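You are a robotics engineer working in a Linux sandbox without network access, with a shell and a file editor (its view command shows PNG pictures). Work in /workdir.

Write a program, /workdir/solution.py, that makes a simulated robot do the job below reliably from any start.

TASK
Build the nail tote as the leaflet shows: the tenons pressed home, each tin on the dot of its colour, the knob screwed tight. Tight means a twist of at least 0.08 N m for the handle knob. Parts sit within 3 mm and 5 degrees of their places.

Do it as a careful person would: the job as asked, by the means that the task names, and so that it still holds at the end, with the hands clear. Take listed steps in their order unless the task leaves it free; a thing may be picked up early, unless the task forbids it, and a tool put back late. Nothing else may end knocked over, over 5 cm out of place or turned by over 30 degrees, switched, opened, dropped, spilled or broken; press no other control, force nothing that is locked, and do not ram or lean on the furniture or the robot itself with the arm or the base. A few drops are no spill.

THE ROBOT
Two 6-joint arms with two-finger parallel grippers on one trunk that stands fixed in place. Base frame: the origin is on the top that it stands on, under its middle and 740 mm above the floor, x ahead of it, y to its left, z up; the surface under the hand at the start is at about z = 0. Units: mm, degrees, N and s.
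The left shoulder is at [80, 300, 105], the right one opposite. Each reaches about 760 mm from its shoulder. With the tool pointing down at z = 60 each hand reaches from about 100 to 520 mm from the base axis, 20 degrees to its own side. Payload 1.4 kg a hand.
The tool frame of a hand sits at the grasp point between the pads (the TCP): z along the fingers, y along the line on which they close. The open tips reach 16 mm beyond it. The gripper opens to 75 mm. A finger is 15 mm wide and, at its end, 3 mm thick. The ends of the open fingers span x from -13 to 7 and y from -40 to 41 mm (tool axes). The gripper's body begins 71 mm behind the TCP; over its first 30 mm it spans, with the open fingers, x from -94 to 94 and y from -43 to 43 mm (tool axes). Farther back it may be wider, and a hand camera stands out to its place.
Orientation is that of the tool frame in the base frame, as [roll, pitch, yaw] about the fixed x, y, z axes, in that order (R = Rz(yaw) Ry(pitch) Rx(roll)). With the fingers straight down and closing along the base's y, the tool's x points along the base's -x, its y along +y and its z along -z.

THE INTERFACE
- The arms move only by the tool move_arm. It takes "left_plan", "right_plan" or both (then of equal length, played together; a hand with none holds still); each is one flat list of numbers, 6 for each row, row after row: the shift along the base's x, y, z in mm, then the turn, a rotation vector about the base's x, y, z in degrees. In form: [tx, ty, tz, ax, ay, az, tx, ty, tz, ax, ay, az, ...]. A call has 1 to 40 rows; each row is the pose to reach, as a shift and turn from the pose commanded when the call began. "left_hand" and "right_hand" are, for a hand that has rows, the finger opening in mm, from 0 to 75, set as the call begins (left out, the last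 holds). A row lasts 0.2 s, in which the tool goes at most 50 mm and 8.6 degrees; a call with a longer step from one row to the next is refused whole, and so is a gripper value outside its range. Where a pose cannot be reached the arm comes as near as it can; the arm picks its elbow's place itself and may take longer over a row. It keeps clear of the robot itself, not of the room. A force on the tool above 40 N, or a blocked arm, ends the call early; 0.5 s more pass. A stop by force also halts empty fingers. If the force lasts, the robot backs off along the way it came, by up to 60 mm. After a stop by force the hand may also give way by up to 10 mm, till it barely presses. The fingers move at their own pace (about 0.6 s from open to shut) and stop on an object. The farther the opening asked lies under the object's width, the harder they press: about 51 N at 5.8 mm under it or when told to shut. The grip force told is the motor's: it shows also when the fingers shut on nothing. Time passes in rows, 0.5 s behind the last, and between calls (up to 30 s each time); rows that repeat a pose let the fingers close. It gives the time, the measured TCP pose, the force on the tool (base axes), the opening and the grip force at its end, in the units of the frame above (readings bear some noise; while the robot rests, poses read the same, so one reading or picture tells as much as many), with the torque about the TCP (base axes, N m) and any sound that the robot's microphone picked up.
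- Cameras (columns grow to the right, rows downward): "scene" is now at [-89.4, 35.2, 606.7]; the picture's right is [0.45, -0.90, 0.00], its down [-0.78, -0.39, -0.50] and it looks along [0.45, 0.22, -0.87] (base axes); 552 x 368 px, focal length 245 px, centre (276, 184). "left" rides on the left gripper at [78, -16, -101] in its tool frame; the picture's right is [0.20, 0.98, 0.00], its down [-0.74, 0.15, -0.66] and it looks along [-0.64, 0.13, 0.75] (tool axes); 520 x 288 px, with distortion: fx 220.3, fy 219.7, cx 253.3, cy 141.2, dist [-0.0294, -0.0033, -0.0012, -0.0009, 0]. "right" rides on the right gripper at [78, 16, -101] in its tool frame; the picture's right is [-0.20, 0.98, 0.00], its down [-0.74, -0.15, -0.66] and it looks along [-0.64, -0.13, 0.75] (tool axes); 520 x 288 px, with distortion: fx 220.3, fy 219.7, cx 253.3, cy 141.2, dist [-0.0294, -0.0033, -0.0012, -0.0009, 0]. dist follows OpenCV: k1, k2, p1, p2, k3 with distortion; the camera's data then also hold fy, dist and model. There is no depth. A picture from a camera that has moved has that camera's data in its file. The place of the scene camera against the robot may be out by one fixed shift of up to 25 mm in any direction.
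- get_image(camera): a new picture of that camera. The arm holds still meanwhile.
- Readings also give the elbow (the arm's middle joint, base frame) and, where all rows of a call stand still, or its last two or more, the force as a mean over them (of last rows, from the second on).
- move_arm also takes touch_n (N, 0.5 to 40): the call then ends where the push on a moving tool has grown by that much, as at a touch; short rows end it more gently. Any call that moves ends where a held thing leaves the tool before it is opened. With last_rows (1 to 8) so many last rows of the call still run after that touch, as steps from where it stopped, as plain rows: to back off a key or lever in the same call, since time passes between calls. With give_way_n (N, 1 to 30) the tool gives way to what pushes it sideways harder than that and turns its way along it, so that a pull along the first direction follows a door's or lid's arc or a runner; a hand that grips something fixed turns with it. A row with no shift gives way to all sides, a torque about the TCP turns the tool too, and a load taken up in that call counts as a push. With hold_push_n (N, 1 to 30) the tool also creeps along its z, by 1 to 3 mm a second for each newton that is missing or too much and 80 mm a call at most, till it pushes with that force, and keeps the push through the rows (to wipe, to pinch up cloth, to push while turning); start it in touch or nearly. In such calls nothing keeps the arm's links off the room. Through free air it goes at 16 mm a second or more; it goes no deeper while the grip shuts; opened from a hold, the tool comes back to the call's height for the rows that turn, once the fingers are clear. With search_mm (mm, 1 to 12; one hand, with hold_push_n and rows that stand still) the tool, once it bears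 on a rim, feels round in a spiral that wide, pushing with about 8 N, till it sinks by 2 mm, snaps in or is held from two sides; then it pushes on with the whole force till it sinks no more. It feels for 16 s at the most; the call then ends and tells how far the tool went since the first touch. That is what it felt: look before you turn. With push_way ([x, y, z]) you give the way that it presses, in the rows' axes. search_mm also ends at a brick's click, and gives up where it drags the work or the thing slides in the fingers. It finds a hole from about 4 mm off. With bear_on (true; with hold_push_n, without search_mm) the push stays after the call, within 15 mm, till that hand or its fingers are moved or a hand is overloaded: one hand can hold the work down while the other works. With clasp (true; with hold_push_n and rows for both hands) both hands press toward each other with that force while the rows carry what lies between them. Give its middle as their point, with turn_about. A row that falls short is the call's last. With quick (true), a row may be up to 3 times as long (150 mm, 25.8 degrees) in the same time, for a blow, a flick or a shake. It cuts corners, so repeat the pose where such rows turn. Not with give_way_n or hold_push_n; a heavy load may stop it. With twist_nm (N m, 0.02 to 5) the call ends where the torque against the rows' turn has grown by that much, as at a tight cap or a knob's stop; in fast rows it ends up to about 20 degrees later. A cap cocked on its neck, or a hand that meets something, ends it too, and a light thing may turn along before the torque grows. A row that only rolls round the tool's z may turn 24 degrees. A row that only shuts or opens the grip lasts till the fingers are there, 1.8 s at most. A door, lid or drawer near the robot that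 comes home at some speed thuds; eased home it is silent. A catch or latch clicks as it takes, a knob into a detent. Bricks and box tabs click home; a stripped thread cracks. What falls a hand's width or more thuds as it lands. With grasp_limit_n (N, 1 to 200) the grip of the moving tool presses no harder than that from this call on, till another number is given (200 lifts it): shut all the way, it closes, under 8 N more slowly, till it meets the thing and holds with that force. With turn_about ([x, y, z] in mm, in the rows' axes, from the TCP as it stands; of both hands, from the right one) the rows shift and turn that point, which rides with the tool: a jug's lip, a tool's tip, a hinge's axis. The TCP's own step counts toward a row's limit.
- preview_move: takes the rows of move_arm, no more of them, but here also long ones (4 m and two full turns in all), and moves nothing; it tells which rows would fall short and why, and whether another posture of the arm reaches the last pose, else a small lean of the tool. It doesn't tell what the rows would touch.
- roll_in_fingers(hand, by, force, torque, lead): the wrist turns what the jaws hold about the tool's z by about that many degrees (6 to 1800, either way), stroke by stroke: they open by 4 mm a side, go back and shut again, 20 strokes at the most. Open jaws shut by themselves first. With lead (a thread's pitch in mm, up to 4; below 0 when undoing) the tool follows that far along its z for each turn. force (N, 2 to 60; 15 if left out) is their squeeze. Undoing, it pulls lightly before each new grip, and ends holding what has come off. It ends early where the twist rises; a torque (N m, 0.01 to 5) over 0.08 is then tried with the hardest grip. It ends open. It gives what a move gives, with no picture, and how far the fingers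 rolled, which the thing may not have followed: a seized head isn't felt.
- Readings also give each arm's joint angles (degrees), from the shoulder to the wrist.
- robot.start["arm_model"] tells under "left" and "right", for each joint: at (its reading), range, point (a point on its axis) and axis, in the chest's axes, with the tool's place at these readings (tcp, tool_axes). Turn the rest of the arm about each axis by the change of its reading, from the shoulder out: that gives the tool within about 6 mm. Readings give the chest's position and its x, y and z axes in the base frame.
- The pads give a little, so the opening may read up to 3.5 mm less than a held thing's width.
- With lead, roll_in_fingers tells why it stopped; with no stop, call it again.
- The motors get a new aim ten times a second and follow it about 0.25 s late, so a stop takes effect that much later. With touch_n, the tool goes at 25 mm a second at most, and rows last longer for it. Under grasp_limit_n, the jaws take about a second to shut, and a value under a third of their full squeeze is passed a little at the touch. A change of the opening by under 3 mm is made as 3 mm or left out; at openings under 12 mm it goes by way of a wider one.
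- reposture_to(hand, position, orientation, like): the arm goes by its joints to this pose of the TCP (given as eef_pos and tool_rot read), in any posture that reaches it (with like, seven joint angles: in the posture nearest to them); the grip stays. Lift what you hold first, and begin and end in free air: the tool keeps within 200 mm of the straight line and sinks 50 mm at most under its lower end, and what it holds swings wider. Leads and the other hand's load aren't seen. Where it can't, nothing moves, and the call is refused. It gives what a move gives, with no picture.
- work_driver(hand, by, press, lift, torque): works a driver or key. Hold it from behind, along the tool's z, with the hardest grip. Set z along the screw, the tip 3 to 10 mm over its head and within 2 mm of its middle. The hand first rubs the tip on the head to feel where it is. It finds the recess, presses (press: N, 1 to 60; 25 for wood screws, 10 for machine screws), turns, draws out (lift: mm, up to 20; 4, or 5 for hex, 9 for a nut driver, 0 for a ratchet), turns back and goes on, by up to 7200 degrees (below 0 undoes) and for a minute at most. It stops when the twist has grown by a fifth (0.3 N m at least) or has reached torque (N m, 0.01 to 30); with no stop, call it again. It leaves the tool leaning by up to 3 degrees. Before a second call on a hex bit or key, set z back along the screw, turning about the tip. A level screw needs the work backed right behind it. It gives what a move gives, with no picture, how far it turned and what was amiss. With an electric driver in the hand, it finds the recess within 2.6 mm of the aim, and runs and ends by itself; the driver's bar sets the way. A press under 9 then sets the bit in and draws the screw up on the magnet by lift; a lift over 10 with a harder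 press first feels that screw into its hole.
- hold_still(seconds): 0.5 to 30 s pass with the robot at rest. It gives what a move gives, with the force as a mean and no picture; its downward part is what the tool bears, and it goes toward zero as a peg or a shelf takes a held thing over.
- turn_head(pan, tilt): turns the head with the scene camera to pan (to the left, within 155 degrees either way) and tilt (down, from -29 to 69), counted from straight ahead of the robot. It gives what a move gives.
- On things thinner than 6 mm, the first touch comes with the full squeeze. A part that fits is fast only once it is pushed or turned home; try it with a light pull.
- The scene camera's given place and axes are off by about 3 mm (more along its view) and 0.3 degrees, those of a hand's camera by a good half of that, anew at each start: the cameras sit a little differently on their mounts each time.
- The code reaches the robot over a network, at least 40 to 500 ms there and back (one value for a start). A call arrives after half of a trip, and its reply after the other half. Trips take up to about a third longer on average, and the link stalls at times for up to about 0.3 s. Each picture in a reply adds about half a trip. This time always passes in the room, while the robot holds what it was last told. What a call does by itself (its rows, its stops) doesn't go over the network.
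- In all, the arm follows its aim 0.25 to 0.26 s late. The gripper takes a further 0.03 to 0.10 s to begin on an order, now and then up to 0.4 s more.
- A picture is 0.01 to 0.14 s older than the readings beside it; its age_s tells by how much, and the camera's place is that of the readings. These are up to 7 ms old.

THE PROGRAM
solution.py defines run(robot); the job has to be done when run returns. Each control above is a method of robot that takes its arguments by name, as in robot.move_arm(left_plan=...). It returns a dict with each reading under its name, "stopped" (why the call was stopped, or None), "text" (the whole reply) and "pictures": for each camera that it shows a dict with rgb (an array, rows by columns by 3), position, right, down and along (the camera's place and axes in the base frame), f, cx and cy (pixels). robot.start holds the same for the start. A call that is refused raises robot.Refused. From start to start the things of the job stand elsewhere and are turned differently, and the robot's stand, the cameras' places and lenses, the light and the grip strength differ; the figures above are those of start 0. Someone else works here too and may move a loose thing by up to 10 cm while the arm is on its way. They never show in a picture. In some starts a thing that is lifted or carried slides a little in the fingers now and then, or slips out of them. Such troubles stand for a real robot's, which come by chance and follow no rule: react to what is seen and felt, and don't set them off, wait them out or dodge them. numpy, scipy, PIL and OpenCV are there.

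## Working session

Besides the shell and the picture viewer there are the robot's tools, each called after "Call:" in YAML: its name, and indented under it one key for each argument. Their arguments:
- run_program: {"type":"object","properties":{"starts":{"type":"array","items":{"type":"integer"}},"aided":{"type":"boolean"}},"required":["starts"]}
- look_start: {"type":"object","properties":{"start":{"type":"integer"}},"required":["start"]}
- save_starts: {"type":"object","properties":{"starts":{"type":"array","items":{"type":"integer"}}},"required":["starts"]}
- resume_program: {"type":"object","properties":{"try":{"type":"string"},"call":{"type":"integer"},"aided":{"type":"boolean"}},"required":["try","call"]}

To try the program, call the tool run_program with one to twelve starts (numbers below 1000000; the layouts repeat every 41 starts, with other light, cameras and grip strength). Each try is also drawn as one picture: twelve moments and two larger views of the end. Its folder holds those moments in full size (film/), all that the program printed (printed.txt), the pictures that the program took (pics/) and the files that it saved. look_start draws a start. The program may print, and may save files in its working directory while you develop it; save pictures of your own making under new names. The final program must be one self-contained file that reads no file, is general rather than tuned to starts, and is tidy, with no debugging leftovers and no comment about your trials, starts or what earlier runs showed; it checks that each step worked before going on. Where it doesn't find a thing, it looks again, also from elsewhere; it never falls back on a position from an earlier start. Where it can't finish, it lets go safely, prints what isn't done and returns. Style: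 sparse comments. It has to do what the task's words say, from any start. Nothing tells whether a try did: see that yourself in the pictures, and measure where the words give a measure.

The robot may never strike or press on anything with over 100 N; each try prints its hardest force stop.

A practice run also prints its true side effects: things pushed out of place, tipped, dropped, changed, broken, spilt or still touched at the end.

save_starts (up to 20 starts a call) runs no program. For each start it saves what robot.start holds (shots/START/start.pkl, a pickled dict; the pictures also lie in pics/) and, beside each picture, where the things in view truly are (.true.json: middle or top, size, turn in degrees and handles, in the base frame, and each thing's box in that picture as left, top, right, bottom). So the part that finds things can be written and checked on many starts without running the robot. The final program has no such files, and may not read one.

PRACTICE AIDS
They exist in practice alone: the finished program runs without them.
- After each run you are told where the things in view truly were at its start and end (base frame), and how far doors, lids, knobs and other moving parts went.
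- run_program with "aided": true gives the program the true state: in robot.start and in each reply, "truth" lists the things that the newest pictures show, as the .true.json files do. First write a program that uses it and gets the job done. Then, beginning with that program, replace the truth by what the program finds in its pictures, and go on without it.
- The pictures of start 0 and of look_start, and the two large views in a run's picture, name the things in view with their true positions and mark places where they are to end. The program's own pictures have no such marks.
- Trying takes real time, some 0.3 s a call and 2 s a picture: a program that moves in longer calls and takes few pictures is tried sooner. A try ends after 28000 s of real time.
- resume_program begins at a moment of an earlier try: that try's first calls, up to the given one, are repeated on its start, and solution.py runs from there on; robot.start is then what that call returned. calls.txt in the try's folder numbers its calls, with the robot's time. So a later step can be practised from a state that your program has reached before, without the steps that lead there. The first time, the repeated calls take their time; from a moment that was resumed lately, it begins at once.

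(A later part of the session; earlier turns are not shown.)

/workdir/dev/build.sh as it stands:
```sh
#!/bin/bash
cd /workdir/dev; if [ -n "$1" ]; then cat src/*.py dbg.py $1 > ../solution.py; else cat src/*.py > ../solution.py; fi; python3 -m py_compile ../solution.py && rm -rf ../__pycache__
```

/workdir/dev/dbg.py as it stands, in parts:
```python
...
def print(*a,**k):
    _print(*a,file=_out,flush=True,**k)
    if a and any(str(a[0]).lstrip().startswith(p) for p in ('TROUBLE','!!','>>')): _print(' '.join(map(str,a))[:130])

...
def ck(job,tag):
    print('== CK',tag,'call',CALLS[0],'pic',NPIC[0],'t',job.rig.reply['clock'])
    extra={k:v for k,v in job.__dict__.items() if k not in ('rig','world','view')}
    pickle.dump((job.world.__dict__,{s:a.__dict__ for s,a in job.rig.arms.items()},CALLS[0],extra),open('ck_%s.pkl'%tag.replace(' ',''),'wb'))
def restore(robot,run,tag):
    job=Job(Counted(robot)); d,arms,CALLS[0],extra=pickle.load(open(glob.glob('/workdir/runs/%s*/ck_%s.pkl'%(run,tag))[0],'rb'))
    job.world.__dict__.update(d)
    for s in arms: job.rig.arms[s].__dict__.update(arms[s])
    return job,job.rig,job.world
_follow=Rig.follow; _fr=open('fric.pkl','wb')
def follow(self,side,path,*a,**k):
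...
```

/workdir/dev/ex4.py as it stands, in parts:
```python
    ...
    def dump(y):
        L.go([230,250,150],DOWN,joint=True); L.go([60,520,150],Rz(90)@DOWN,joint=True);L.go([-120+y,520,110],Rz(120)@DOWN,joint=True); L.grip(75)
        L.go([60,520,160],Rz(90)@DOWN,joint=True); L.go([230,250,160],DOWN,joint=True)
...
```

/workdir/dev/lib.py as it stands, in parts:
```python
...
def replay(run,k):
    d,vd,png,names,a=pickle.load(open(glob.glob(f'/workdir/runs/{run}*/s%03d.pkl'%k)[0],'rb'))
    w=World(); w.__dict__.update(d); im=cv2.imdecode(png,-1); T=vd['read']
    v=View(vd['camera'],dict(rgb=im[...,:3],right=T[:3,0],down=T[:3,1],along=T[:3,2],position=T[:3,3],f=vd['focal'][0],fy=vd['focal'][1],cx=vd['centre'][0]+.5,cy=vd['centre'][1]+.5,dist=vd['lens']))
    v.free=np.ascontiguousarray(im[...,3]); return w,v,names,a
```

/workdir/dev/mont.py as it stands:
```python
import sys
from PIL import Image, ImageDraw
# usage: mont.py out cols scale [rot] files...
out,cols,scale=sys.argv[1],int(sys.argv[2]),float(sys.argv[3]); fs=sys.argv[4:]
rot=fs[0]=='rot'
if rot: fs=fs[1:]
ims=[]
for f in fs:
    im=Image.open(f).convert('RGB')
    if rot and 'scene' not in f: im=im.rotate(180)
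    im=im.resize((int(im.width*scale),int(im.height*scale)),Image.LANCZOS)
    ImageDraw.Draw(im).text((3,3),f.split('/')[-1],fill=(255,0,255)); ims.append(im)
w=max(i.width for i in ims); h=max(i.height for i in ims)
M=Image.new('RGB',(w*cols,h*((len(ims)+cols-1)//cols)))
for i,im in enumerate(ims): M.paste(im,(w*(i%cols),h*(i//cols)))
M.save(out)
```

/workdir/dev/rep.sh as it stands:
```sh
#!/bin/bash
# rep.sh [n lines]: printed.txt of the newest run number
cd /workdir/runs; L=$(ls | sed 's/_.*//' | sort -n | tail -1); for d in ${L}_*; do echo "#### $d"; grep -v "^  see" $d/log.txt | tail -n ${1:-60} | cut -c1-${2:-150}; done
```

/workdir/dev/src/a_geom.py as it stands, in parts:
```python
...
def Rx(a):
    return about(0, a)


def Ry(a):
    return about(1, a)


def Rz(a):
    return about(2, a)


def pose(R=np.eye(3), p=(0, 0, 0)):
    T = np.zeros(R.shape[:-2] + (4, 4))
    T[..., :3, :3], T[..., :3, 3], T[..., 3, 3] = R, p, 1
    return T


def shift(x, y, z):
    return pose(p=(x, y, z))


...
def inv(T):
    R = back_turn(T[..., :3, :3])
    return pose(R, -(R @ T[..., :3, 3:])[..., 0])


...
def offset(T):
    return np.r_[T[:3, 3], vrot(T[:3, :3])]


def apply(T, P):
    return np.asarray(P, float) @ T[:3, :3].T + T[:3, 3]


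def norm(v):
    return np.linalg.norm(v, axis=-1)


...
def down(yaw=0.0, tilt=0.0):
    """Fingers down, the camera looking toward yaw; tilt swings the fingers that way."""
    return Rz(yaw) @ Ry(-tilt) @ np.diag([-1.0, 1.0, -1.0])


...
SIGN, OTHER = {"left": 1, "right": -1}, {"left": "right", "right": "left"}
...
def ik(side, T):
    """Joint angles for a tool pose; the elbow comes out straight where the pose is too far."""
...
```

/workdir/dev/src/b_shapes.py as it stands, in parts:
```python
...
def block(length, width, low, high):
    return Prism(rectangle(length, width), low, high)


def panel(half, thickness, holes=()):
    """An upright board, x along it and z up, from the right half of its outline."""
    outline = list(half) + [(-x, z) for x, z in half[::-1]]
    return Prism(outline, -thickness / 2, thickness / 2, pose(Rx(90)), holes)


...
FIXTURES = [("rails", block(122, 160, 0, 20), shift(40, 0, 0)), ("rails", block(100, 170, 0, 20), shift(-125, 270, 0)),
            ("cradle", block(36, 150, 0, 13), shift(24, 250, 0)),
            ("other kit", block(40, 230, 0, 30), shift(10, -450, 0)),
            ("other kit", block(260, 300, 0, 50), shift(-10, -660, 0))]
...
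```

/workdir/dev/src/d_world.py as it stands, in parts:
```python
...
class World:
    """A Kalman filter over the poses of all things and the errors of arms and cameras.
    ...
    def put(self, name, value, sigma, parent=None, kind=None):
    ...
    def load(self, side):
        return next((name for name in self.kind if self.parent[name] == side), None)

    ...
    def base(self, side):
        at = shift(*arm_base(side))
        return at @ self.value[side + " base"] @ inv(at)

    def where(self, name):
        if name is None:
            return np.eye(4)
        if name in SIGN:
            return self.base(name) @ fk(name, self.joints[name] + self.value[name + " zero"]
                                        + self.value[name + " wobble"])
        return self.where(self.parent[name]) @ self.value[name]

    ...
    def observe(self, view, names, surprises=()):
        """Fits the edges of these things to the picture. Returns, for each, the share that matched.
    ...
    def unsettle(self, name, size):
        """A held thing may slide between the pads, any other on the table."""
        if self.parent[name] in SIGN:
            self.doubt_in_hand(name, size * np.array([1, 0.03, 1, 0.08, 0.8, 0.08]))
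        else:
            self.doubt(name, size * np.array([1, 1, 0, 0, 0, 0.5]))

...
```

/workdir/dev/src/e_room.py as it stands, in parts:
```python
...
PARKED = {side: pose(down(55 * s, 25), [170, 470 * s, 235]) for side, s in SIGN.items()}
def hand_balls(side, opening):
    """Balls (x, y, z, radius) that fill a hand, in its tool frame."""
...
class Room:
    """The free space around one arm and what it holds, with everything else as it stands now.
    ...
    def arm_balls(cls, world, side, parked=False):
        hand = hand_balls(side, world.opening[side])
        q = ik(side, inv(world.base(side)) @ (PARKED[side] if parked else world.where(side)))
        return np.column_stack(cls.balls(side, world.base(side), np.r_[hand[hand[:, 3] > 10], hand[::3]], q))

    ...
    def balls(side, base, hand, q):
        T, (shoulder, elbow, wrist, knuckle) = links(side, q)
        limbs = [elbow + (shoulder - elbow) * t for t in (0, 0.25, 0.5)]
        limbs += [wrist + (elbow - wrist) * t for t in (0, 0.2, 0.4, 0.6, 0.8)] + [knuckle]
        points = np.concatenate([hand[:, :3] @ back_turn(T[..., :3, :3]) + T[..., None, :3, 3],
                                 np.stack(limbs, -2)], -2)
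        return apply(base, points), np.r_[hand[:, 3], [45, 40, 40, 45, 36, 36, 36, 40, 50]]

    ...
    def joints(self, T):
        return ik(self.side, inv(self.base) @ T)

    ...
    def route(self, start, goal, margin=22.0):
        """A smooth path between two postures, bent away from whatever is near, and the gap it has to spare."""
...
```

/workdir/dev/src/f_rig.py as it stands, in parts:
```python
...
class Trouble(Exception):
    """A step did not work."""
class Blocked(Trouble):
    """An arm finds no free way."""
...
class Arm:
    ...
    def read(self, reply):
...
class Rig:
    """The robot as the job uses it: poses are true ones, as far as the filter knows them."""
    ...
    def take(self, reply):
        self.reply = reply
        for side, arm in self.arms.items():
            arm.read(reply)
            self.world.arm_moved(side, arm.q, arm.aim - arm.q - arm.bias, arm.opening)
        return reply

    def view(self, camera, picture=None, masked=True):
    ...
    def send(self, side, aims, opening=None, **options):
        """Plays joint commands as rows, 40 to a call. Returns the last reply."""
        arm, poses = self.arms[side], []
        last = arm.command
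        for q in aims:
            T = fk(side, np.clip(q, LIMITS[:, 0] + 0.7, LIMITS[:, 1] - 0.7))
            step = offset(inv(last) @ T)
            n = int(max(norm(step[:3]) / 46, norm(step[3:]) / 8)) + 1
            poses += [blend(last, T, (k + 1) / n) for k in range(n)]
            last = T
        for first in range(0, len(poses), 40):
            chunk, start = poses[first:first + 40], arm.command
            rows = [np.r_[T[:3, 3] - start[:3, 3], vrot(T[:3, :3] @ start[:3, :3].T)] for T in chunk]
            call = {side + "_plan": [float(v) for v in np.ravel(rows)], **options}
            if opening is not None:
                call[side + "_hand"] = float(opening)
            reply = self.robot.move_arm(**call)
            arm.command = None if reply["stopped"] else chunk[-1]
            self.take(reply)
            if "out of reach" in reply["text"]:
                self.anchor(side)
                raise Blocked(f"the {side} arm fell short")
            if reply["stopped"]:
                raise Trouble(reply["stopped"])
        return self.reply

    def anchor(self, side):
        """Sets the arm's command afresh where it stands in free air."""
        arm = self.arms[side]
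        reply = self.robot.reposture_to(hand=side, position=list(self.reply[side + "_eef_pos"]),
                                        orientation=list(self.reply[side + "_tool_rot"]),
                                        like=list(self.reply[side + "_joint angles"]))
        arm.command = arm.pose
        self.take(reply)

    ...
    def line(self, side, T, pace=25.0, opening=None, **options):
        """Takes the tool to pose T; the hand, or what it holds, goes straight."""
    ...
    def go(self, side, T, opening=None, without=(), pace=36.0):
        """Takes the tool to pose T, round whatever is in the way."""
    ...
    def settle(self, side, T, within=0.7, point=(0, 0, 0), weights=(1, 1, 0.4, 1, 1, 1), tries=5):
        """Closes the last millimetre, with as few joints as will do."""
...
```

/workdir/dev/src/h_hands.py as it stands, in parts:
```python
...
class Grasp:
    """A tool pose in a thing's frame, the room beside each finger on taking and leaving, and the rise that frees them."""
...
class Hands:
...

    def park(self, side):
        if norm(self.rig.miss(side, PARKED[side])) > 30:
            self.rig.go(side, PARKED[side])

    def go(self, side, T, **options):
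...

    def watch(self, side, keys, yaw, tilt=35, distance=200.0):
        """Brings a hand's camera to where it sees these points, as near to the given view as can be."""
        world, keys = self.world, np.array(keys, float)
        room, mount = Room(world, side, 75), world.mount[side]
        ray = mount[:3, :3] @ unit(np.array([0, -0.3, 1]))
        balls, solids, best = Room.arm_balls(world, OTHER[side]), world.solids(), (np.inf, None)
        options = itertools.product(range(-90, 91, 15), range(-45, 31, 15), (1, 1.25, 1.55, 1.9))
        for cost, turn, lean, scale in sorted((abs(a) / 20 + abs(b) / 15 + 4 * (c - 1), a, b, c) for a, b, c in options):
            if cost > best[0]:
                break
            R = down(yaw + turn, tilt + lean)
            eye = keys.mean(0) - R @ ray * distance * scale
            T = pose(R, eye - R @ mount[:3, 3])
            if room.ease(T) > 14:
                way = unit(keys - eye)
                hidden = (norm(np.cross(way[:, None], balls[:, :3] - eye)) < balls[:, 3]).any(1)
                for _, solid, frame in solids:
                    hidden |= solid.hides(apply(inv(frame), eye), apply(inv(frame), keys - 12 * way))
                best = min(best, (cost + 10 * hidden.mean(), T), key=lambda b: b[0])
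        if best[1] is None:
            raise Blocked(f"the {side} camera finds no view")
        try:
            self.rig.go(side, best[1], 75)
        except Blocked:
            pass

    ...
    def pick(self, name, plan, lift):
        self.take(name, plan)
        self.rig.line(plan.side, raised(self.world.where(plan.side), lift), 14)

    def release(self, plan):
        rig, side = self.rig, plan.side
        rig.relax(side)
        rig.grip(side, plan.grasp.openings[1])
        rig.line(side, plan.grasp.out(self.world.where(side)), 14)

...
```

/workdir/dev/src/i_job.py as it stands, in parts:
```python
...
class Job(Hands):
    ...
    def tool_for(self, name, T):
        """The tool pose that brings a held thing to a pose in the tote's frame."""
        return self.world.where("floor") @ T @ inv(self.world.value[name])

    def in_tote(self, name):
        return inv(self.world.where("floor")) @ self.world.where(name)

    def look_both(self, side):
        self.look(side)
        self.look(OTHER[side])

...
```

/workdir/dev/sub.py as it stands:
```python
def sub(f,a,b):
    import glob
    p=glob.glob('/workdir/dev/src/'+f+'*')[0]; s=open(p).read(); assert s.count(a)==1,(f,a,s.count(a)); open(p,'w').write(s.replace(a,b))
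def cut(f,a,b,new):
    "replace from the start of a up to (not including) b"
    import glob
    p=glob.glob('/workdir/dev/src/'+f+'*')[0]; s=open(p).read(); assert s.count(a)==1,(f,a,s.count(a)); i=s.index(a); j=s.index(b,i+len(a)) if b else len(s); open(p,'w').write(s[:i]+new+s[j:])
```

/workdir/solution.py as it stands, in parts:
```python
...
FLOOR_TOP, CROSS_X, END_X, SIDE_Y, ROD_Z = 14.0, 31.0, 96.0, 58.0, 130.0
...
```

```bash
cd /workdir/dev
python3 - <<'E'
from sub import *
sub('b_','''            ("cradle", block(36, 150, 0, 13), shift(24, 250, 0)),
''','''            ("cradle", panel([(55, 3), (55, 22), (65, 22), (65, 0)], 28), pose(Rz(90), [24, 255, 0])),
''')
E
cat > src/j_handle.py <<'E'
# ---------------------------------------------------------------- the handle

ROD_TIP, STUD_TIP, ROD_HALFWAY, ROD_HOME = 103.0, 113.0, -78.0, 1.0
LEANS = pose(Rx(np.arange(-36, 37, 12)))


def rod_grasps(places):
    options = itertools.product(enumerate(places), (0, 180), (0, 10, 20, 30, -10))
    return [Grasp(down(yaw, tilt), [x, 0, 0] - down(yaw, tilt) @ [-1.5, 0, 6], 16, (8, 8), 28, k + abs(tilt) / 15)
            for (k, x), yaw, tilt in options]


class Handle(Job):
    def rod_at(self, x, plan):
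        return self.tool_for("rod", shift(x, 0, ROD_Z) @ plan.turn_to)

    def thread_rod(self, plan, face, stop):
        """Feeds the held rod through the hole that opens at x = face, until its middle is at stop."""
        world, rig, side = self.world, self.rig, plan.side
        self.watch(OTHER[side], apply(world.where("floor"), [[face - k, 0, ROD_Z] for k in (15, 30, 60)]),
                   30 * SIGN[side], 40, 170)
        self.look_both(side)
        for attempt in range(8):
            for x in (face - STUD_TIP - 4, face - ROD_TIP - 3)[attempt % 4 > 0:]:
                rig.line(side, self.rod_at(x, plan), 8)
                self.look_both(side)
                tip = apply(world.value["rod"], [ROD_TIP, 0, 0])
                rig.settle(side, self.rod_at(x, plan), 0.7, tip, (1, 0.25, 1, 0.4, 0.4, 0.4), 4)
            a = apply(self.in_tote("rod"), [ROD_TIP, 0, 0]) - [face, 0, ROD_Z]
            rig.line(side, self.rod_at(face - ROD_TIP + 9, plan), 4)
            b = apply(self.in_tote("rod"), [ROD_TIP, 0, 0]) - [face, 0, ROD_Z]
            print("  rod", a, b, offset(self.in_tote("rod"))[3:])
            if b[0] > 4.5:
                rig.line(side, self.rod_at(stop, plan), 12)
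                print("  rod", offset(self.in_tote("rod")))
                return
            world.unsettle("rod", 1.0)
            world.unsettle("floor", 0.7)
        raise Trouble("the rod does not go through its hole")

    def start_rod(self):
        world = self.world
        goal = world.where("floor") @ shift(ROD_HALFWAY, 0, ROD_Z)
        plan = self.plan("rod", rod_grasps((-44, -90)), LEANS, goal, LEANS, (40, 0), ("left",))
        print("  plan", plan.score, offset(plan.grasp.G), offset(plan.turn_from), offset(plan.turn_to))
        self.pick("rod", plan, 40)
        self.go(plan.side, self.rod_at(-END_X - 6 - STUD_TIP - 20, plan))
        self.thread_rod(plan, -END_X - 6, ROD_HALFWAY)
        world.put("rod", pose(Ry(2), [self.in_tote("rod")[0, 3], 0, ROD_Z]), [2, 1, 1, 0, 2.5, 2], "floor")
        self.release(plan)

    def finish_rod(self):
        world = self.world
        goal = world.where("floor") @ shift(ROD_HOME, 0, ROD_Z)
        plan = self.plan("rod", rod_grasps((30, 15)), LEANS, goal, LEANS, (0, 0), ("left",))
        print("  plan", plan.score, offset(plan.grasp.G), offset(plan.turn_from), offset(plan.turn_to))
        self.take("rod", plan)
        self.thread_rod(plan, END_X - 6, ROD_HOME + 4)
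        return plan


E
cat > ex14.py <<'E'
@guarded
def run(robot):
    global Job
    Job=Handle
    job,rig,w=restore(robot,'019_start9','rod')
    job.start_rod(); ck(job,'rod2')
    job.finish_rod(); ck(job,'knob')
E
cat > /tmp/p1.py <<'E'
import sys; sys.path.insert(0,'/workdir/dev')
from lib import *
d,arms,_,_=pickle.load(open('/workdir/runs/019_start9/ck_rod.pkl','rb'))
job=Handle.__new__(Handle); w=job.world=World(); w.__dict__.update(d)
t=time.time()
goal = w.where("floor") @ shift(ROD_HALFWAY, 0, ROD_Z)
plan = job.plan("rod", rod_grasps((-44, -90)), LEANS, goal, LEANS, (40, 0), ("left",))
print(plan.score, plan.grasp.G, offset(plan.turn_from), offset(plan.turn_to),time.time()-t)
w.put("rod", pose(Ry(2), [-78, 0, ROD_Z]), [2, 1, 1, 0, 2.5, 2], "floor")
goal = w.where("floor") @ shift(ROD_HOME, 0, ROD_Z)
plan = job.plan("rod", rod_grasps((30, 15)), LEANS, goal, LEANS, (0, 0), ("left",))
print(plan.score, plan.grasp.G, offset(plan.turn_from), offset(plan.turn_to),time.time()-t)
E
python3 /tmp/p1.py
```

```text
10.093253787658215 [[  1.   -0.    0.  -88.5]
 [ -0.   -1.    0.   -0. ]
 [  0.    0.   -1.    6. ]
 [  0.    0.    0.    1. ]] [ 0.  0.  0. 24.  0.  0.] [ 0.  0.  0. 12.  0.  0.] 0.06482672691345215
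11.664430959843543 [[-1.   0.   0.  28.5]
 [ 0.   1.   0.   0. ]
 [ 0.   0.  -1.   6. ]
 [ 0.   0.   0.   1. ]] [ 0.  0.  0. 36.  0.  0.] [ 0.  0.  0. 36.  0.  0.] 0.07320284843444824
```

```bash
cd /workdir/dev; ./build.sh ex14.py
```

```text
(no output)
```

Call:
resume_program:
  try: "019_start9"
  call: 527

```text
start 9: the program ran to its end; ended at 786 s after 14 calls; force stops 0; side effects: none; picture: runs/021_start9/film.png
truly, at the start (base frame, mm): tote floor middle [255.0, 212.0, 7.0], turned 176.0 degrees; long divider middle [435.0, 140.0, 24.0], turned -90.0 degrees; tote side middle [475.0, 140.0, 24.0], turned -90.0 degrees; tote side middle [515.0, 140.0, 24.0], turned -90.0 degrees; red nail tin middle [322.0, 13.0, 29.0], turned -73.0 degrees; yellow nail tin middle [212.0, 55.0, 29.0], turned -165.0 degrees; blue nail tin middle [121.0, 58.0, 29.0], turned -111.0 degrees; white nail tin middle [490.0, -157.0, 29.0], turned 117.0 degrees; black nail tin middle [374.0, -199.0, 29.0], turned -70.0 degrees; orange nail tin middle [363.0, -95.0, 29.0], turned -61.0 degrees; handle rod middle [459.0, 390.0, 22.0], turned 0.0 degrees; cross divider middle [310.0, 347.0, 30.0], turned -90.0 degrees; cross divider middle [310.0, 389.0, 30.0], turned -90.0 degrees; tote end middle [310.0, 431.0, 87.0], turned -90.0 degrees; tote end middle [310.0, 473.0, 87.0], turned -90.0 degrees; handle knob middle [412.0, 13.0, 11.0], turned 34.0 degrees
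truly, at the end (base frame, mm): tote floor middle [258.0, 92.0, 7.0], turned -88.0 degrees; long divider middle [258.0, 92.0, 34.0], turned -88.0 degrees; tote side middle [316.0, 93.0, 34.0], turned -88.0 degrees; tote side middle [201.0, 90.0, 34.0], turned -88.0 degrees; red nail tin middle [227.0, 152.0, 43.0], turned 19.0 degrees; yellow nail tin middle [228.0, 92.0, 43.0], turned -102.0 degrees; blue nail tin middle [232.0, 30.0, 43.0], turned -94.0 degrees; white nail tin middle [286.0, 154.0, 43.0], turned 148.0 degrees; black nail tin middle [286.0, 89.0, 43.0], turned -39.0 degrees; orange nail tin middle [290.0, 30.0, 43.0], turned -29.0 degrees; handle rod middle [459.0, 390.0, 22.0], turned 0.0 degrees; cross divider middle [257.0, 123.0, 28.0], turned -88.0 degrees; cross divider middle [259.0, 61.0, 28.0], turned -88.0 degrees; tote end middle [261.0, -4.0, 85.0], turned -88.0 degrees; tote end middle [256.0, 188.0, 85.0], turned -88.0 degrees; handle knob middle [412.0, 13.0, 11.0], turned 34.0 degrees
CRASH Lost('the rod is not where it was') [('run', 1729), ('start_rod', 1627), ('pick', 1336), ('take', 1330)]
```

```bash
cd /workdir/runs/021_start9; head -20 log.txt; ls; tail -16 calls.txt | cut -c1-150; python3 ../../dev/mont.py /tmp/a.png 1 0.75 o001_l.jpg o002_l.jpg
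```

```text
  plan 10.093253787658215 [-88.5  -0.    6.  180.   -0.    0. ] [ 0.  0.  0. 24.  0.  0.] [ 0.  0.  0. 12.  0.  0.]
  see 1 l rod 0.46
  see 2 l rod 0.40
  pick rod left [  5.4  -0.4 -17.7] [-0.7 -2.8 -3.4] [0.8 0.2 2.6]
Traceback (most recent call last):
  File "solution.py", line 1698, in run
    try: f(robot)
         ~^^^^^^^
  File "solution.py", line 1729, in run
    job.start_rod(); ck(job,'rod2')
    ~~~~~~~~~~~~~^^
  File "solution.py", line 1627, in start_rod
    self.pick("rod", plan, 40)
    ~~~~~~~~~^^^^^^^^^^^^^^^^^
  File "solution.py", line 1336, in pick
    self.take(name, plan)
    ~~~~~~~~~^^^^^^^^^^^^
  File "solution.py", line 1330, in take
    raise Lost(name)
<run_path>.Lost: the rod is not where it was
calls.txt
film
film.png
fric.pkl
log.txt
o001_l.jpg
o002_l.jpg
pics
printed.txt
s001.pkl
s002.pkl
solution.py
526 760.3 s get_image
527 768.5 s move_arm
528 771.6 s move_arm
529 771.6 s get_image
530 773.5 s move_arm
531 773.6 s get_image
532 774.6 s move_arm
533 775.6 s move_arm
534 776.7 s move_arm
535 778.3 s move_arm
536 779.2 s move_arm
537 780.2 s move_arm
538 781.8 s move_arm
539 782.7 s move_arm
540 784.3 s move_arm
541 785.9 s move_arm
```

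View /tmp/a.png

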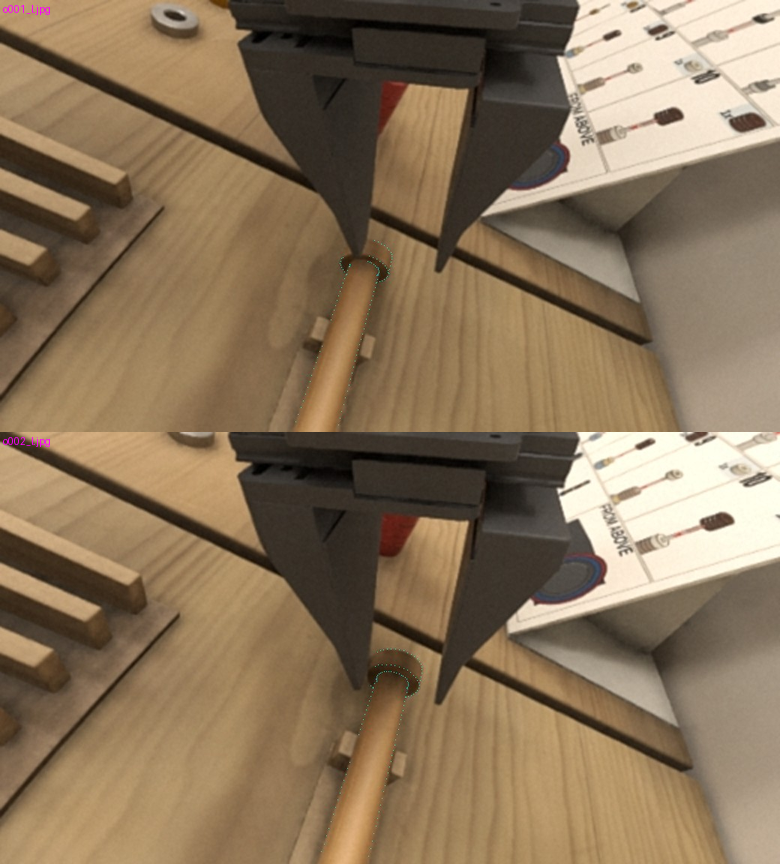

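```bash
cd /workdir/dev; cat >> dbg.py <<'E'
_grip=Rig.grip
def grip(self,side,opening,**k):
    r=_grip(self,side,opening,**k); print('  grip',side,opening,r,self.reply[side+'_grip_force']); 
    if VERB[0]: self.view(side)
    return r
Rig.grip=grip
E
sed -i 's/^    job.start_rod/    VERB[0]=True; job.start_rod/' ex14.py; ./build.sh ex14.py
```

```text
(no output)
```

Call:
resume_program:
  try: "019_start9"
  call: 527

```text
start 9: the program ran to its end; ended at 784 s after 14 calls; force stops 0; side effects: none; picture: runs/022_start9/film.png
truly, at the start (base frame, mm): tote floor middle [255.0, 212.0, 7.0], turned 176.0 degrees; long divider middle [435.0, 140.0, 24.0], turned -90.0 degrees; tote side middle [475.0, 140.0, 24.0], turned -90.0 degrees; tote side middle [515.0, 140.0, 24.0], turned -90.0 degrees; red nail tin middle [322.0, 13.0, 29.0], turned -73.0 degrees; yellow nail tin middle [212.0, 55.0, 29.0], turned -165.0 degrees; blue nail tin middle [121.0, 58.0, 29.0], turned -111.0 degrees; white nail tin middle [490.0, -157.0, 29.0], turned 117.0 degrees; black nail tin middle [374.0, -199.0, 29.0], turned -70.0 degrees; orange nail tin middle [363.0, -95.0, 29.0], turned -61.0 degrees; handle rod middle [459.0, 390.0, 22.0], turned 0.0 degrees; cross divider middle [310.0, 347.0, 30.0], turned -90.0 degrees; cross divider middle [310.0, 389.0, 30.0], turned -90.0 degrees; tote end middle [310.0, 431.0, 87.0], turned -90.0 degrees; tote end middle [310.0, 473.0, 87.0], turned -90.0 degrees; handle knob middle [412.0, 13.0, 11.0], turned 34.0 degrees
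truly, at the end (base frame, mm): tote floor middle [258.0, 92.0, 7.0], turned -88.0 degrees; long divider middle [258.0, 92.0, 34.0], turned -88.0 degrees; tote side middle [316.0, 93.0, 34.0], turned -88.0 degrees; tote side middle [201.0, 90.0, 34.0], turned -88.0 degrees; red nail tin middle [227.0, 152.0, 43.0], turned 19.0 degrees; yellow nail tin middle [228.0, 92.0, 43.0], turned -102.0 degrees; blue nail tin middle [232.0, 30.0, 43.0], turned -94.0 degrees; white nail tin middle [286.0, 154.0, 43.0], turned 148.0 degrees; black nail tin middle [286.0, 89.0, 43.0], turned -39.0 degrees; orange nail tin middle [290.0, 30.0, 43.0], turned -29.0 degrees; handle rod middle [460.0, 392.0, 22.0], turned 0.0 degrees; cross divider middle [257.0, 123.0, 28.0], turned -88.0 degrees; cross divider middle [259.0, 61.0, 28.0], turned -88.0 degrees; tote end middle [261.0, -4.0, 85.0], turned -88.0 degrees; tote end middle [256.0, 188.0, 85.0], turned -88.0 degrees; handle knob middle [412.0, 13.0, 11.0], turned 34.0 degrees
CRASH Lost('the rod is not where it was') [('run', 1735), ('start_rod', 1627), ('pick', 1336), ('take', 1330)]
```

```bash
cd /workdir/dev; ./rep.sh 30; ls ../runs/022*/pics
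```

```text
#### 022_start9
  plan 10.093253787658215 [-88.5  -0.    6.  180.   -0.    0. ] [ 0.  0.  0. 24.  0.  0.] [ 0.  0.  0. 12.  0.  0.]
  pick rod left [  4.5  -1.  -20.4] [ 0.6 -1.7 -3.6] [0.3 1.2 3.5]
  grip left 0 23.8 56.0
  grip left 32 31.8 0.1
Traceback (most recent call last):
  File "solution.py", line 1698, in run
    try: f(robot)
         ~^^^^^^^
  File "solution.py", line 1735, in run
    VERB[0]=True; job.start_rod(); ck(job,'rod2')
                  ~~~~~~~~~~~~~^^
  File "solution.py", line 1627, in start_rod
    self.pick("rod", plan, 40)
    ~~~~~~~~~^^^^^^^^^^^^^^^^^
  File "solution.py", line 1336, in pick
    self.take(name, plan)
    ~~~~~~~~~^^^^^^^^^^^^
  File "solution.py", line 1330, in take
    raise Lost(name)
<run_path>.Lost: the rod is not where it was

580_left.json
580_left.png
582_left.json
582_left.png
588_left.json
588_left.png
591_left.json
591_left.png
```

```bash
cd /workdir/dev; python3 - <<'E'
from sub import *
cut('j_','def rod_grasps','class Handle','''def rod_grasps(*places):
    """Fingers across the rod, at places given as (x, yaw), the best first."""
    return [Grasp(down(yaw, tilt), [x, 0, 0] - down(yaw, tilt) @ [-1.5, 0, 6], 16, (8, 8), 28, 2 * k + abs(tilt) / 15)
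            for k, (x, yaw) in enumerate(places) for tilt in (0, 10, 20, 30, -10)]


''')
sub('j_','rod_grasps((-44, -90))','rod_grasps((-36, 180), (-25, 180), (-90, 0))')
sub('j_','rod_grasps((30, 15))','rod_grasps((30, 0), (30, 180), (15, 0))')
sub('j_','103.0, 113.0, -78.0, 1.0','103.0, 113.0, -84.0, 1.0')
s=open('dbg.py').read()
i=s.index('_follow=Rig.follow'); j=s.index('_grip=Rig.grip')
s=s[:i]+'''_send=Rig.send; _fr=open('fric.pkl','wb')
def send(self,side,aims,*a,**k):
    arm=self.arms[side]; q0=arm.q.copy(); st=(arm.band.copy(),arm.bias.copy(),arm.aim); r=_send(self,side,aims,*a,**k)
    pickle.dump((side,q0,np.array(aims),arm.aim,arm.q,st,self.world.load(side),sys._getframe(1).f_code.co_name,sys._getframe(2).f_code.co_name,arm.force),_fr); _fr.flush(); return r
Rig.send=send
'''+s[j:]
open('dbg.py','w').write(s)
E
sed -i 's/VERB\[0\]=True; //' ex14.py; ./build.sh ex14.py
```

```text
(no output)
```

Call:
resume_program:
  try: "019_start9"
  call: 527

```text
start 9: the program ran to its end; ended at 815 s after 41 calls; force stops 0; side effects: nt rod is still touched; picture: runs/023_start9/film.png
truly, at the start (base frame, mm): tote floor middle [255.0, 212.0, 7.0], turned 176.0 degrees; long divider middle [435.0, 140.0, 24.0], turned -90.0 degrees; tote side middle [475.0, 140.0, 24.0], turned -90.0 degrees; tote side middle [515.0, 140.0, 24.0], turned -90.0 degrees; red nail tin middle [322.0, 13.0, 29.0], turned -73.0 degrees; yellow nail tin middle [212.0, 55.0, 29.0], turned -165.0 degrees; blue nail tin middle [121.0, 58.0, 29.0], turned -111.0 degrees; white nail tin middle [490.0, -157.0, 29.0], turned 117.0 degrees; black nail tin middle [374.0, -199.0, 29.0], turned -70.0 degrees; orange nail tin middle [363.0, -95.0, 29.0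], turned -61.0 degrees; handle rod middle [459.0, 390.0, 22.0], turned 0.0 degrees; cross divider middle [310.0, 347.0, 30.0], turned -90.0 degrees; cross divider middle [310.0, 389.0, 30.0], turned -90.0 degrees; tote end middle [310.0, 431.0, 87.0], turned -90.0 degrees; tote end middle [310.0, 473.0, 87.0], turned -90.0 degrees; handle knob middle [412.0, 13.0, 11.0], turned 34.0 degrees
truly, at the end (base frame, mm): tote floor middle [258.0, 92.0, 7.0], turned -88.0 degrees; long divider middle [258.0, 92.0, 34.0], turned -88.0 degrees; tote side middle [317.0, 93.0, 34.0], turned -88.0 degrees; tote side middle [201.0, 90.0, 34.0], turned -88.0 degrees; red nail tin middle [227.0, 152.0, 43.0], turned 19.0 degrees; yellow nail tin middle [228.0, 92.0, 43.0], turned -102.0 degrees; blue nail tin middle [232.0, 29.0, 43.0], turned -94.0 degrees; white nail tin middle [286.0, 154.0, 43.0], turned 148.0 degrees; black nail tin middle [286.0, 89.0, 43.0], turned -39.0 degrees; orange nail tin middle [290.0, 30.0, 43.0], turned -29.0 degrees; handle rod middle [254.0, 204.0, 144.0], turned 46.0 degrees; cross divider middle [257.0, 123.0, 28.0], turned -88.0 degrees; cross divider middle [259.0, 61.0, 28.0], turned -88.0 degrees; tote end middle [261.0, -4.0, 85.0], turned -88.0 degrees; tote end middle [256.0, 188.0, 85.0], turned -88.0 degrees; handle knob middle [412.0, 13.0, 11.0], turned 34.0 degrees
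  !! t=815  ['left hand : row 11 (row 11: the arm would meet the other arm; short by 3.0 mm and 1.0 degrees)']
CRASH Refused('it found no way there; nothing moved') [('anchor', 936), ('g', 1708), ('call', 67), ('_answer', 53)]
```

```bash
cd /workdir/dev; cut -c1-170 ../runs/023*/log.txt | head -60
```

```text
  plan 10.946379771823947 [-34.5  -0.    6.  180.   -0.    0. ] [ 0.  0.  0. 12.  0.  0.] [ 0.  0.  0. 12.  0.  0.]
  see 1 l rod 0.51
  see 2 l rod 0.49
  pick rod left [  3.3  -1.  -18.3] [-0.  -1.3 -2. ] [1.7 1.7 2. ]
  grip left 0 14.7 56.5
  see 3 l rod 0.31
  see 4 r side1 0.32 end2 0.57 rod 0.62 white 0.81
  see 5 l rod 0.40
  see 6 r side1 0.39 end2 0.58 rod 0.62 white 0.87
  see 7 l rod 0.35
  see 8 r side1 0.49 end2 0.57 rod 0.66 white 0.84
  rod [-2.9 -1.1 -0.6] [ 0.6  0.  -4.5] [12.1  2.1  0.4]
  see 9 l rod 0.35
  see 10 r side1 0.51 end2 0.57 rod 0.70 white 0.91
  rod [-3.  -0.6  1.1] [ 6.9 -0.2 -0.6] [12.1  0.3  0.1]
  !! t=815  ['left hand : row 11 (row 11: the arm would meet the other arm; short by 3.0 mm and 1.0 degrees)']
Traceback (most recent call last):
  File "solution.py", line 1698, in run
    try: f(robot)
         ~^^^^^^^
  File "solution.py", line 1735, in run
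    job.start_rod(); ck(job,'rod2')
    ~~~~~~~~~~~~~^^
  File "solution.py", line 1629, in start_rod
    self.thread_rod(plan, -END_X - 6, ROD_HALFWAY)
    ~~~~~~~~~~~~~~~^^^^^^^^^^^^^^^^^^^^^^^^^^^^^^^
  File "solution.py", line 1615, in thread_rod
    rig.line(side, self.rod_at(stop, plan), 12)
    ~~~~~~~~^^^^^^^^^^^^^^^^^^^^^^^^^^^^^^^^^^^
  File "solution.py", line 970, in line
    return self.follow(side, path, opening, **options)
           ~~~~~~~~~~~^^^^^^^^^^^^^^^^^^^^^^^^^^^^^^^^
  File "solution.py", line 951, in follow
    reply = self.send(side, arm.lead(path), opening, **options)
  File "solution.py", line 1721, in send
    arm=self.arms[side]; q0=arm.q.copy(); st=(arm.band.copy(),arm.bias.copy(),arm.aim); r=_send(self,side,aims,*a,**k)
                                                                                          ~~~~~^^^^^^^^^^^^^^^^^^^^^^^
  File "solution.py", line 927, in send
    self.anchor(side)
    ~~~~~~~~~~~^^^^^^
  File "solution.py", line 936, in anchor
    reply = self.robot.reposture_to(hand=side, position=list(self.reply[side + "_eef_pos"]),
  File "solution.py", line 1708, in g
    def g(*a,**kw): CALLS[0]+=1; return f(*a,**kw)
                                        ~^^^^^^^^^
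Refused: it found no way there; nothing moved
```

```bash
cd /workdir/dev; python3 - <<'E'
from sub import *
sub('f_','''            if opening is not None:
                call[side + "_hand"] = float(opening)
''','''            if self.crowded(side, chunk[-1]):
                r = self.robot.preview_move(**{side + "_plan": call[side + "_plan"]})
                if "other arm" in r["text"]:
                    print("  !! preview", r["text"][:200])
                    raise Blocked("the arms would meet")
            if opening is not None:
                call[side + "_hand"] = float(opening)
''')
sub('f_','''    def anchor(self, side):
        """Sets the arm's command afresh where it stands in free air."""
        arm = self.arms[side]
        reply = self.robot.reposture_to(hand=side, position=list(self.reply[side + "_eef_pos"]),
                                        orientation=list(self.reply[side + "_tool_rot"]),
                                        like=list(self.reply[side + "_joint angles"]))
        arm.command = arm.pose
''','''    def crowded(self, side, T):
        other = Room.arm_balls(self.world, OTHER[side])
        points, radii = Room.balls(side, self.world.base(side), hand_balls(side, 75), ik(side, T))
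        return (norm(points[:, None] - other[:, :3]) - radii[:, None] - other[:, 3]).min() < 70

    def anchor(self, side):
        """Sets the arm's command afresh where it stands."""
        arm = self.arms[side]
        try:
            reply = self.robot.reposture_to(hand=side, position=list(self.reply[side + "_eef_pos"]),
                                            orientation=list(self.reply[side + "_tool_rot"]),
                                            like=list(self.reply[side + "_joint angles"]))
        except self.robot.Refused:
            return
        arm.command = arm.pose
''')
sub('h_','''    def park(self, side):
        if norm''','''    def park(self, side):
        if self.world.load(side):
            raise Blocked(f"the {side} hand is busy")
        if norm''')
sub('h_','''    def watch(self''','''    def make_way(self, side, T):
        """Parks the other arm if it would stand too near the tool pose T."""
        if self.rig.crowded(side, T):
            self.park(OTHER[side])

    def watch(self''')
sub('j_','''                rig.line(side, self.rod_at(stop, plan), 12)
''','''                self.make_way(side, self.rod_at(stop, plan))
                rig.line(side, self.rod_at(stop, plan), 12)
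''')
sub('j_','''    def rod_at(self, x, plan):
        return self.tool_for("rod", shift(x, 0, ROD_Z) @ plan.turn_to)''','''    def rod_at(self, x, plan, high=0.0):
        return self.tool_for("rod", shift(x, 0, ROD_Z + high) @ plan.turn_to)''')
sub('j_','''rig.line(side, self.rod_at(x, plan), 8)''','''rig.line(side, self.rod_at(x, plan, 0.6), 8)''')
sub('j_','''rig.settle(side, self.rod_at(x, plan), 0.7''','''rig.settle(side, self.rod_at(x, plan, 0.6), 0.7''')
sub('j_','''self.rod_at(face - ROD_TIP + 9, plan), 4)''','''self.rod_at(face - ROD_TIP + 9, plan, 0.6), 4)''')
E
./build.sh ex14.py
```

```text
(no output)
```

Call:
resume_program:
  try: "019_start9"
  call: 527

```text
start 9: the program ran to its end; ended at 876 s after 118 calls; force stops 0; side effects: nt rod is still touched; picture: runs/024_start9/film.png
truly, at the start (base frame, mm): tote floor middle [255.0, 212.0, 7.0], turned 176.0 degrees; long divider middle [435.0, 140.0, 24.0], turned -90.0 degrees; tote side middle [475.0, 140.0, 24.0], turned -90.0 degrees; tote side middle [515.0, 140.0, 24.0], turned -90.0 degrees; red nail tin middle [322.0, 13.0, 29.0], turned -73.0 degrees; yellow nail tin middle [212.0, 55.0, 29.0], turned -165.0 degrees; blue nail tin middle [121.0, 58.0, 29.0], turned -111.0 degrees; white nail tin middle [490.0, -157.0, 29.0], turned 117.0 degrees; black nail tin middle [374.0, -199.0, 29.0], turned -70.0 degrees; orange nail tin middle [363.0, -95.0, 29.0], turned -61.0 degrees; handle rod middle [459.0, 390.0, 22.0], turned 0.0 degrees; cross divider middle [310.0, 347.0, 30.0], turned -90.0 degrees; cross divider middle [310.0, 389.0, 30.0], turned -90.0 degrees; tote end middle [310.0, 431.0, 87.0], turned -90.0 degrees; tote end middle [310.0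, 473.0, 87.0], turned -90.0 degrees; handle knob middle [412.0, 13.0, 11.0], turned 34.0 degrees
truly, at the end (base frame, mm): tote floor middle [257.0, 73.0, 7.0], turned -87.0 degrees; long divider middle [256.0, 73.0, 34.0], turned -87.0 degrees; tote side middle [315.0, 76.0, 34.0], turned -87.0 degrees; tote side middle [199.0, 70.0, 34.0], turned -87.0 degrees; red nail tin middle [224.0, 133.0, 43.0], turned 20.0 degrees; yellow nail tin middle [226.0, 73.0, 43.0], turned -100.0 degrees; blue nail tin middle [231.0, 10.0, 43.0], turned -93.0 degrees; white nail tin middle [282.0, 136.0, 43.0], turned 149.0 degrees; black nail tin middle [285.0, 71.0, 43.0], turned -37.0 degrees; orange nail tin middle [289.0, 12.0, 43.0], turned -27.0 degrees; handle rod middle [257.0, 80.0, 144.0], turned 1.0 degrees; cross divider middle [255.0, 104.0, 28.0], turned -87.0 degrees; cross divider middle [258.0, 42.0, 28.0], turned -87.0 degrees; tote end middle [262.0, -23.0, 85.0], turned -87.0 degrees; tote end middle [251.0, 169.0, 85.0], turned -87.0 degrees; handle knob middle [412.0, 13.0, 11.0], turned 34.0 degrees
  !! t=875  ['right hand : row 8 (row 8: joint 4 at its end (1 is at the shoulder); short by 33.0 mm and 7.0 degrees)']
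CRASH Blocked('the right arm fell short') [('go', 999), ('follow', 964), ('send', 1742), ('send', 933)]
```

```bash
cd /workdir/dev; cut -c1-170 ../runs/024*/log.txt | head -60
```

```text
  plan 10.946379771823947 [-34.5  -0.    6.  180.   -0.    0. ] [ 0.  0.  0. 12.  0.  0.] [ 0.  0.  0. 12.  0.  0.]
  see 1 l rod 0.51
  see 2 l rod 0.50
  pick rod left [  2.5  -0.5 -19.5] [ 0.  -1.3 -4.4] [0.8 1.  2.1]
  grip left 0 14.7 56.0
  see 3 l rod 0.41
  see 4 r side1 0.41 end2 0.57 rod 0.61 white 0.83
  see 5 l rod 0.41
  see 6 r side1 0.45 end2 0.55 rod 0.63 white 0.93
  see 7 l rod 0.36
  see 8 r side1 0.48 end2 0.56 rod 0.72 white 0.90
  rod [-3.  -0.3  0.3] [ 3.4  0.7 -3.1] [11.8  1.2  0.3]
  see 9 l rod 0.36
  see 10 r side1 0.42 end2 0.57 rod 0.64 white 0.92
  rod [-5.1 -0.7 -1.2] [ 7.3 -0.1 -1.1] [11.7  0.3  0.1]
  rod [-84.3  -0.5 129.2  12.1   0.7  -0.6]
  grip left 32 31.6 0.0
== CK rod2 call 577 pic 10 t 819.5
  plan 11.657220551239988 [ 28.5   0.    6.    0.  180.    0. ] [ 0.  0.  0. 36.  0.  0.] [ 0.  0.  0. 36.  0.  0.]
  see 11 l floor 0.61 long 0.61 side2 0.65 cross1 0.53 cross2 0.41 end1 0.59 end2 0.34 rod 0.43 white 0.61 black 0.37 red 0.36 yellow 0.40 blue 0.48
  see 12 l floor 0.63 long 0.50 side1 0.48 side2 0.61 cross1 0.52 cross2 0.42 end1 0.62 end2 0.34 rod 0.42 white 0.62 black 0.44 red 0.36 yellow 0.41 blue 0.42
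  pick rod left [  6.3   1.7 -21. ] [ 1.6  1.5 -1.4] [-0.3  0.   0.8]
  grip left 0 14.6 55.9
  see 13 l floor 0.59 long 0.52 side1 0.63 side2 0.63 cross1 0.50 cross2 0.43 end1 0.54 end2 0.39 rod 0.39 white 0.57 black 0.43 red 0.34 yellow 0.41 blue 0.43
  see 14 r side1 0.59 end1 0.60 end2 0.62 rod 0.60 white 0.55 black 0.75 orange 0.70 red 0.52 yellow 0.60 blue 0.54
  see 15 l floor 0.57 long 0.60 side1 0.34 side2 0.58 cross1 0.53 cross2 0.41 end1 0.45 rod 0.32 white 0.54 black 0.27 orange 0.26 red 0.42 yellow 0.36 blue 0.42
  see 16 r side1 0.50 end1 0.69 end2 0.60 rod 0.63 white 0.50 black 0.77 orange 0.69 yellow 0.62 blue 0.63
  see 17 l floor 0.73 long 0.48 side1 0.63 side2 0.56 cross1 0.61 cross2 0.51 end1 0.54 rod 0.64 white 0.76 black 0.34 orange 0.39 yellow 0.36 blue 0.40
  see 18 r side1 0.44 end1 0.69 end2 0.60 rod 0.61 white 0.41 black 0.76 orange 0.71 yellow 0.70 blue 0.71
  rod [-3.6  1.9  1.1] [-0.2  2.7 -0.8] [35.6  1.3  0.8]
  see 19 l floor 0.74 long 0.64 side1 0.61 side2 0.57 cross1 0.58 cross2 0.54 end1 0.52 rod 0.66 black 0.37 orange 0.39 yellow 0.35 blue 0.37
  see 20 r side1 0.40 end1 0.69 end2 0.61 rod 0.75 white 0.46 black 0.76 orange 0.63 yellow 0.72 blue 0.73
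  rod [-2.3  0.8  0.9] [ 3.3  2.9 -0.4] [35.7  0.8  0.8]
  see 21 l floor 0.75 long 0.63 side1 0.66 side2 0.58 cross1 0.62 cross2 0.54 end1 0.52 rod 0.68 black 0.33 orange 0.45 yellow 0.38 blue 0.40
  see 22 r side1 0.44 end1 0.70 end2 0.63 rod 0.75 white 0.39 black 0.78 orange 0.59 yellow 0.82 blue 0.72
  rod [-3.8 -0.1 -0.1] [8.9 0.1 1.7] [35.5 -0.1  0.3]
  !! t=875  ['right hand : row 8 (row 8: joint 4 at its end (1 is at the shoulder); short by 33.0 mm and 7.0 degrees)']
Traceback (most recent call last):
  File "solution.py", line 1719, in run
    try: f(robot)
         ~^^^^^^^
  File "solution.py", line 1757, in run
    job.finish_rod(); ck(job,'knob')
    ~~~~~~~~~~~~~~^^
  File "solution.py", line 1660, in finish_rod
    self.thread_rod(plan, END_X - 6, ROD_HOME + 4)
    ~~~~~~~~~~~~~~~^^^^^^^^^^^^^^^^^^^^^^^^^^^^^^^
  File "solution.py", line 1635, in thread_rod
    self.make_way(side, self.rod_at(stop, plan))
    ~~~~~~~~~~~~~^^^^^^^^^^^^^^^^^^^^^^^^^^^^^^^
  File "solution.py", line 1274, in make_way
    self.park(OTHER[side])
    ~~~~~~~~~^^^^^^^^^^^^^
  File "solution.py", line 1262, in park
    self.rig.go(side, PARKED[side])
    ~~~~~~~~~~~^^^^^^^^^^^^^^^^^^^^
  File "solution.py", line 999, in go
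    self.follow(side, [self.reading_for(side, room.base @ fk(side, q)) for q in timed], opening)
    ~~~~~~~~~~~^^^^^^^^^^^^^^^^^^^^^^^^^^^^^^^^^^^^^^^^^^^^^^^^^^^^^^^^^^^^^^^^^^^^^^^^^^^^^^^^^
  File "solution.py", line 964, in follow
```

```bash
cd /workdir/dev; cat > /tmp/p2.py <<'E'
import sys; sys.path.insert(0,'/workdir/dev')
from lib import *
for k in (4,8,10,11,13,16,18,19,20,21,22):
    w,v,names,a=replay('024',k); w.observe(v,names,*a); print(k,offset(w.where('floor'))[[0,1,5]],offset(inv(w.where('floor'))@w.where('rod')))
room=Room(w,'right',75); s=room.joints(w.where('right')); g=room.joints(PARKED['right'])
print(s,g, w.joints['right'])
p,sp=room.route(s,g); print(sp); print(p[::2])
print(w.value['right zero'],w.value['left zero'])
E
python3 /tmp/p2.py; python3 - <<'E'
import pickle
s=pickle.load(open('/workdir/shots/0/start.pkl','rb'))
for j in s['arm_model']['right']['joints'] if isinstance(s['arm_model']['right'],dict) and 'joints' in s['arm_model']['right'] else [s['arm_model']['right']]: print(j)
E
```

```text
4 [246.88  80.46 -88.68] [-235.44   -3.09  131.07   12.03    1.02   -0.31]
8 [246.87  80.46 -88.68] [-209.32   -1.68  130.2    11.98    0.51    0.2 ]
10 [246.78  80.59 -88.63] [-206.47    1.69  127.94   11.07   -0.66    0.  ]
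11 [246.73  80.59 -88.58] [-84.57  -0.56 129.18  -0.03   5.8   -1.6 ]
13 [246.61  80.48 -88.49] [-84.95  -0.33 128.77  36.89   5.64  -2.67]
16 [245.11  62.35 -86.89] [-52.29  -0.47 129.75  34.52   0.98  -1.55]
18 [245.06  62.36 -86.92] [-19.57   1.15 130.65  36.01   0.32   0.74]
19 [244.8   62.72 -86.74] [-13.46  -1.66 130.76  35.83  -1.84  -1.1 ]
20 [244.82  62.77 -86.77] [-11.45  -1.31 130.41  35.81  -0.51  -0.4 ]
21 [244.78  62.69 -86.94] [-13.76  -1.19 129.2   36.3    0.56  -0.34]
22 [244.74  62.75 -86.86] [-13.43  -1.3  129.34  36.28   0.5   -0.36]
[103.96 -23.63 132.8   35.35 153.23  50.84] [-52.43 -22.76  97.14  81.11  91.72   1.94] [104.18 -23.89 132.73  33.82 154.38  52.4 ]
0.0
[[103.96 -23.63 132.8   35.35 153.23  50.84]
 [105.9  -36.15 134.85  46.01 147.96  52.34]
 [105.78 -47.24 137.41  54.67 143.06  53.88]
 [102.45 -54.79 140.18  59.5  139.18  55.14]
 [ 95.18 -57.67 142.71  59.87 136.52  55.69]
 [ 83.78 -55.81 144.4   56.39 134.81  55.11]
 [ 68.55 -50.1  144.64  50.72 133.4   52.99]
 [ 50.27 -42.11 142.84  45.1  131.43  49.04]
 [ 30.01 -33.69 138.62  41.88 128.09  43.13]
 [  9.04 -26.57 131.92  42.9  122.79  35.37]
 [-11.35 -21.99 123.05  49.06 115.38  26.17]
 [-29.98 -20.43 112.74  59.95 106.28  16.2 ]
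 [-45.82 -21.53 102.13  73.87  96.46   6.42]]
[-0.23  0.25  0.06  1.57 -1.04 -1.68] [ 0.39  0.33 -0.42 -4.06  1.33 -3.1 ]
{'at': [0.57, 25.13, 0.0, 73.87, 81.55, 89.24, 0.96], 'range': [[-148.0, 173.0], [-88.0, 118.0], [0.0, 0.0], [2.0, 175.0], [-88.0, 88.0], [2.0, 178.0], [-118.0, 118.0]], 'point': [[60.0, -300.0, -40.9], [80.0, -299.8, 0.0], [80.0, -299.8, 0.0], [192.1, -298.7, 239.0], [443.5, -296.2, 260.0], [482.3, -295.8, 185.6], [442.4, -295.8, 150.7]], 'axis': [[0.0, 0.0, 1.0], [-0.0099, 1.0, 0.0], [0.0, 0.0, 0.0], [-0.0099, 1.0, 0.0], [-0.0099, 1.0, 0.0], [-0.9999, -0.0099, 0.0096], [-0.0097, 0.0131, -0.9999]], 'slides': [False, False, False, False, False, False, False], 'tcp': [397.2, -293.7, 20.1], 'tool_axes': [[-0.9999, 0.0069, 0.0098], [0.007, 0.9999, 0.0131], [-0.0097, 0.0131, -0.9999]]}
```

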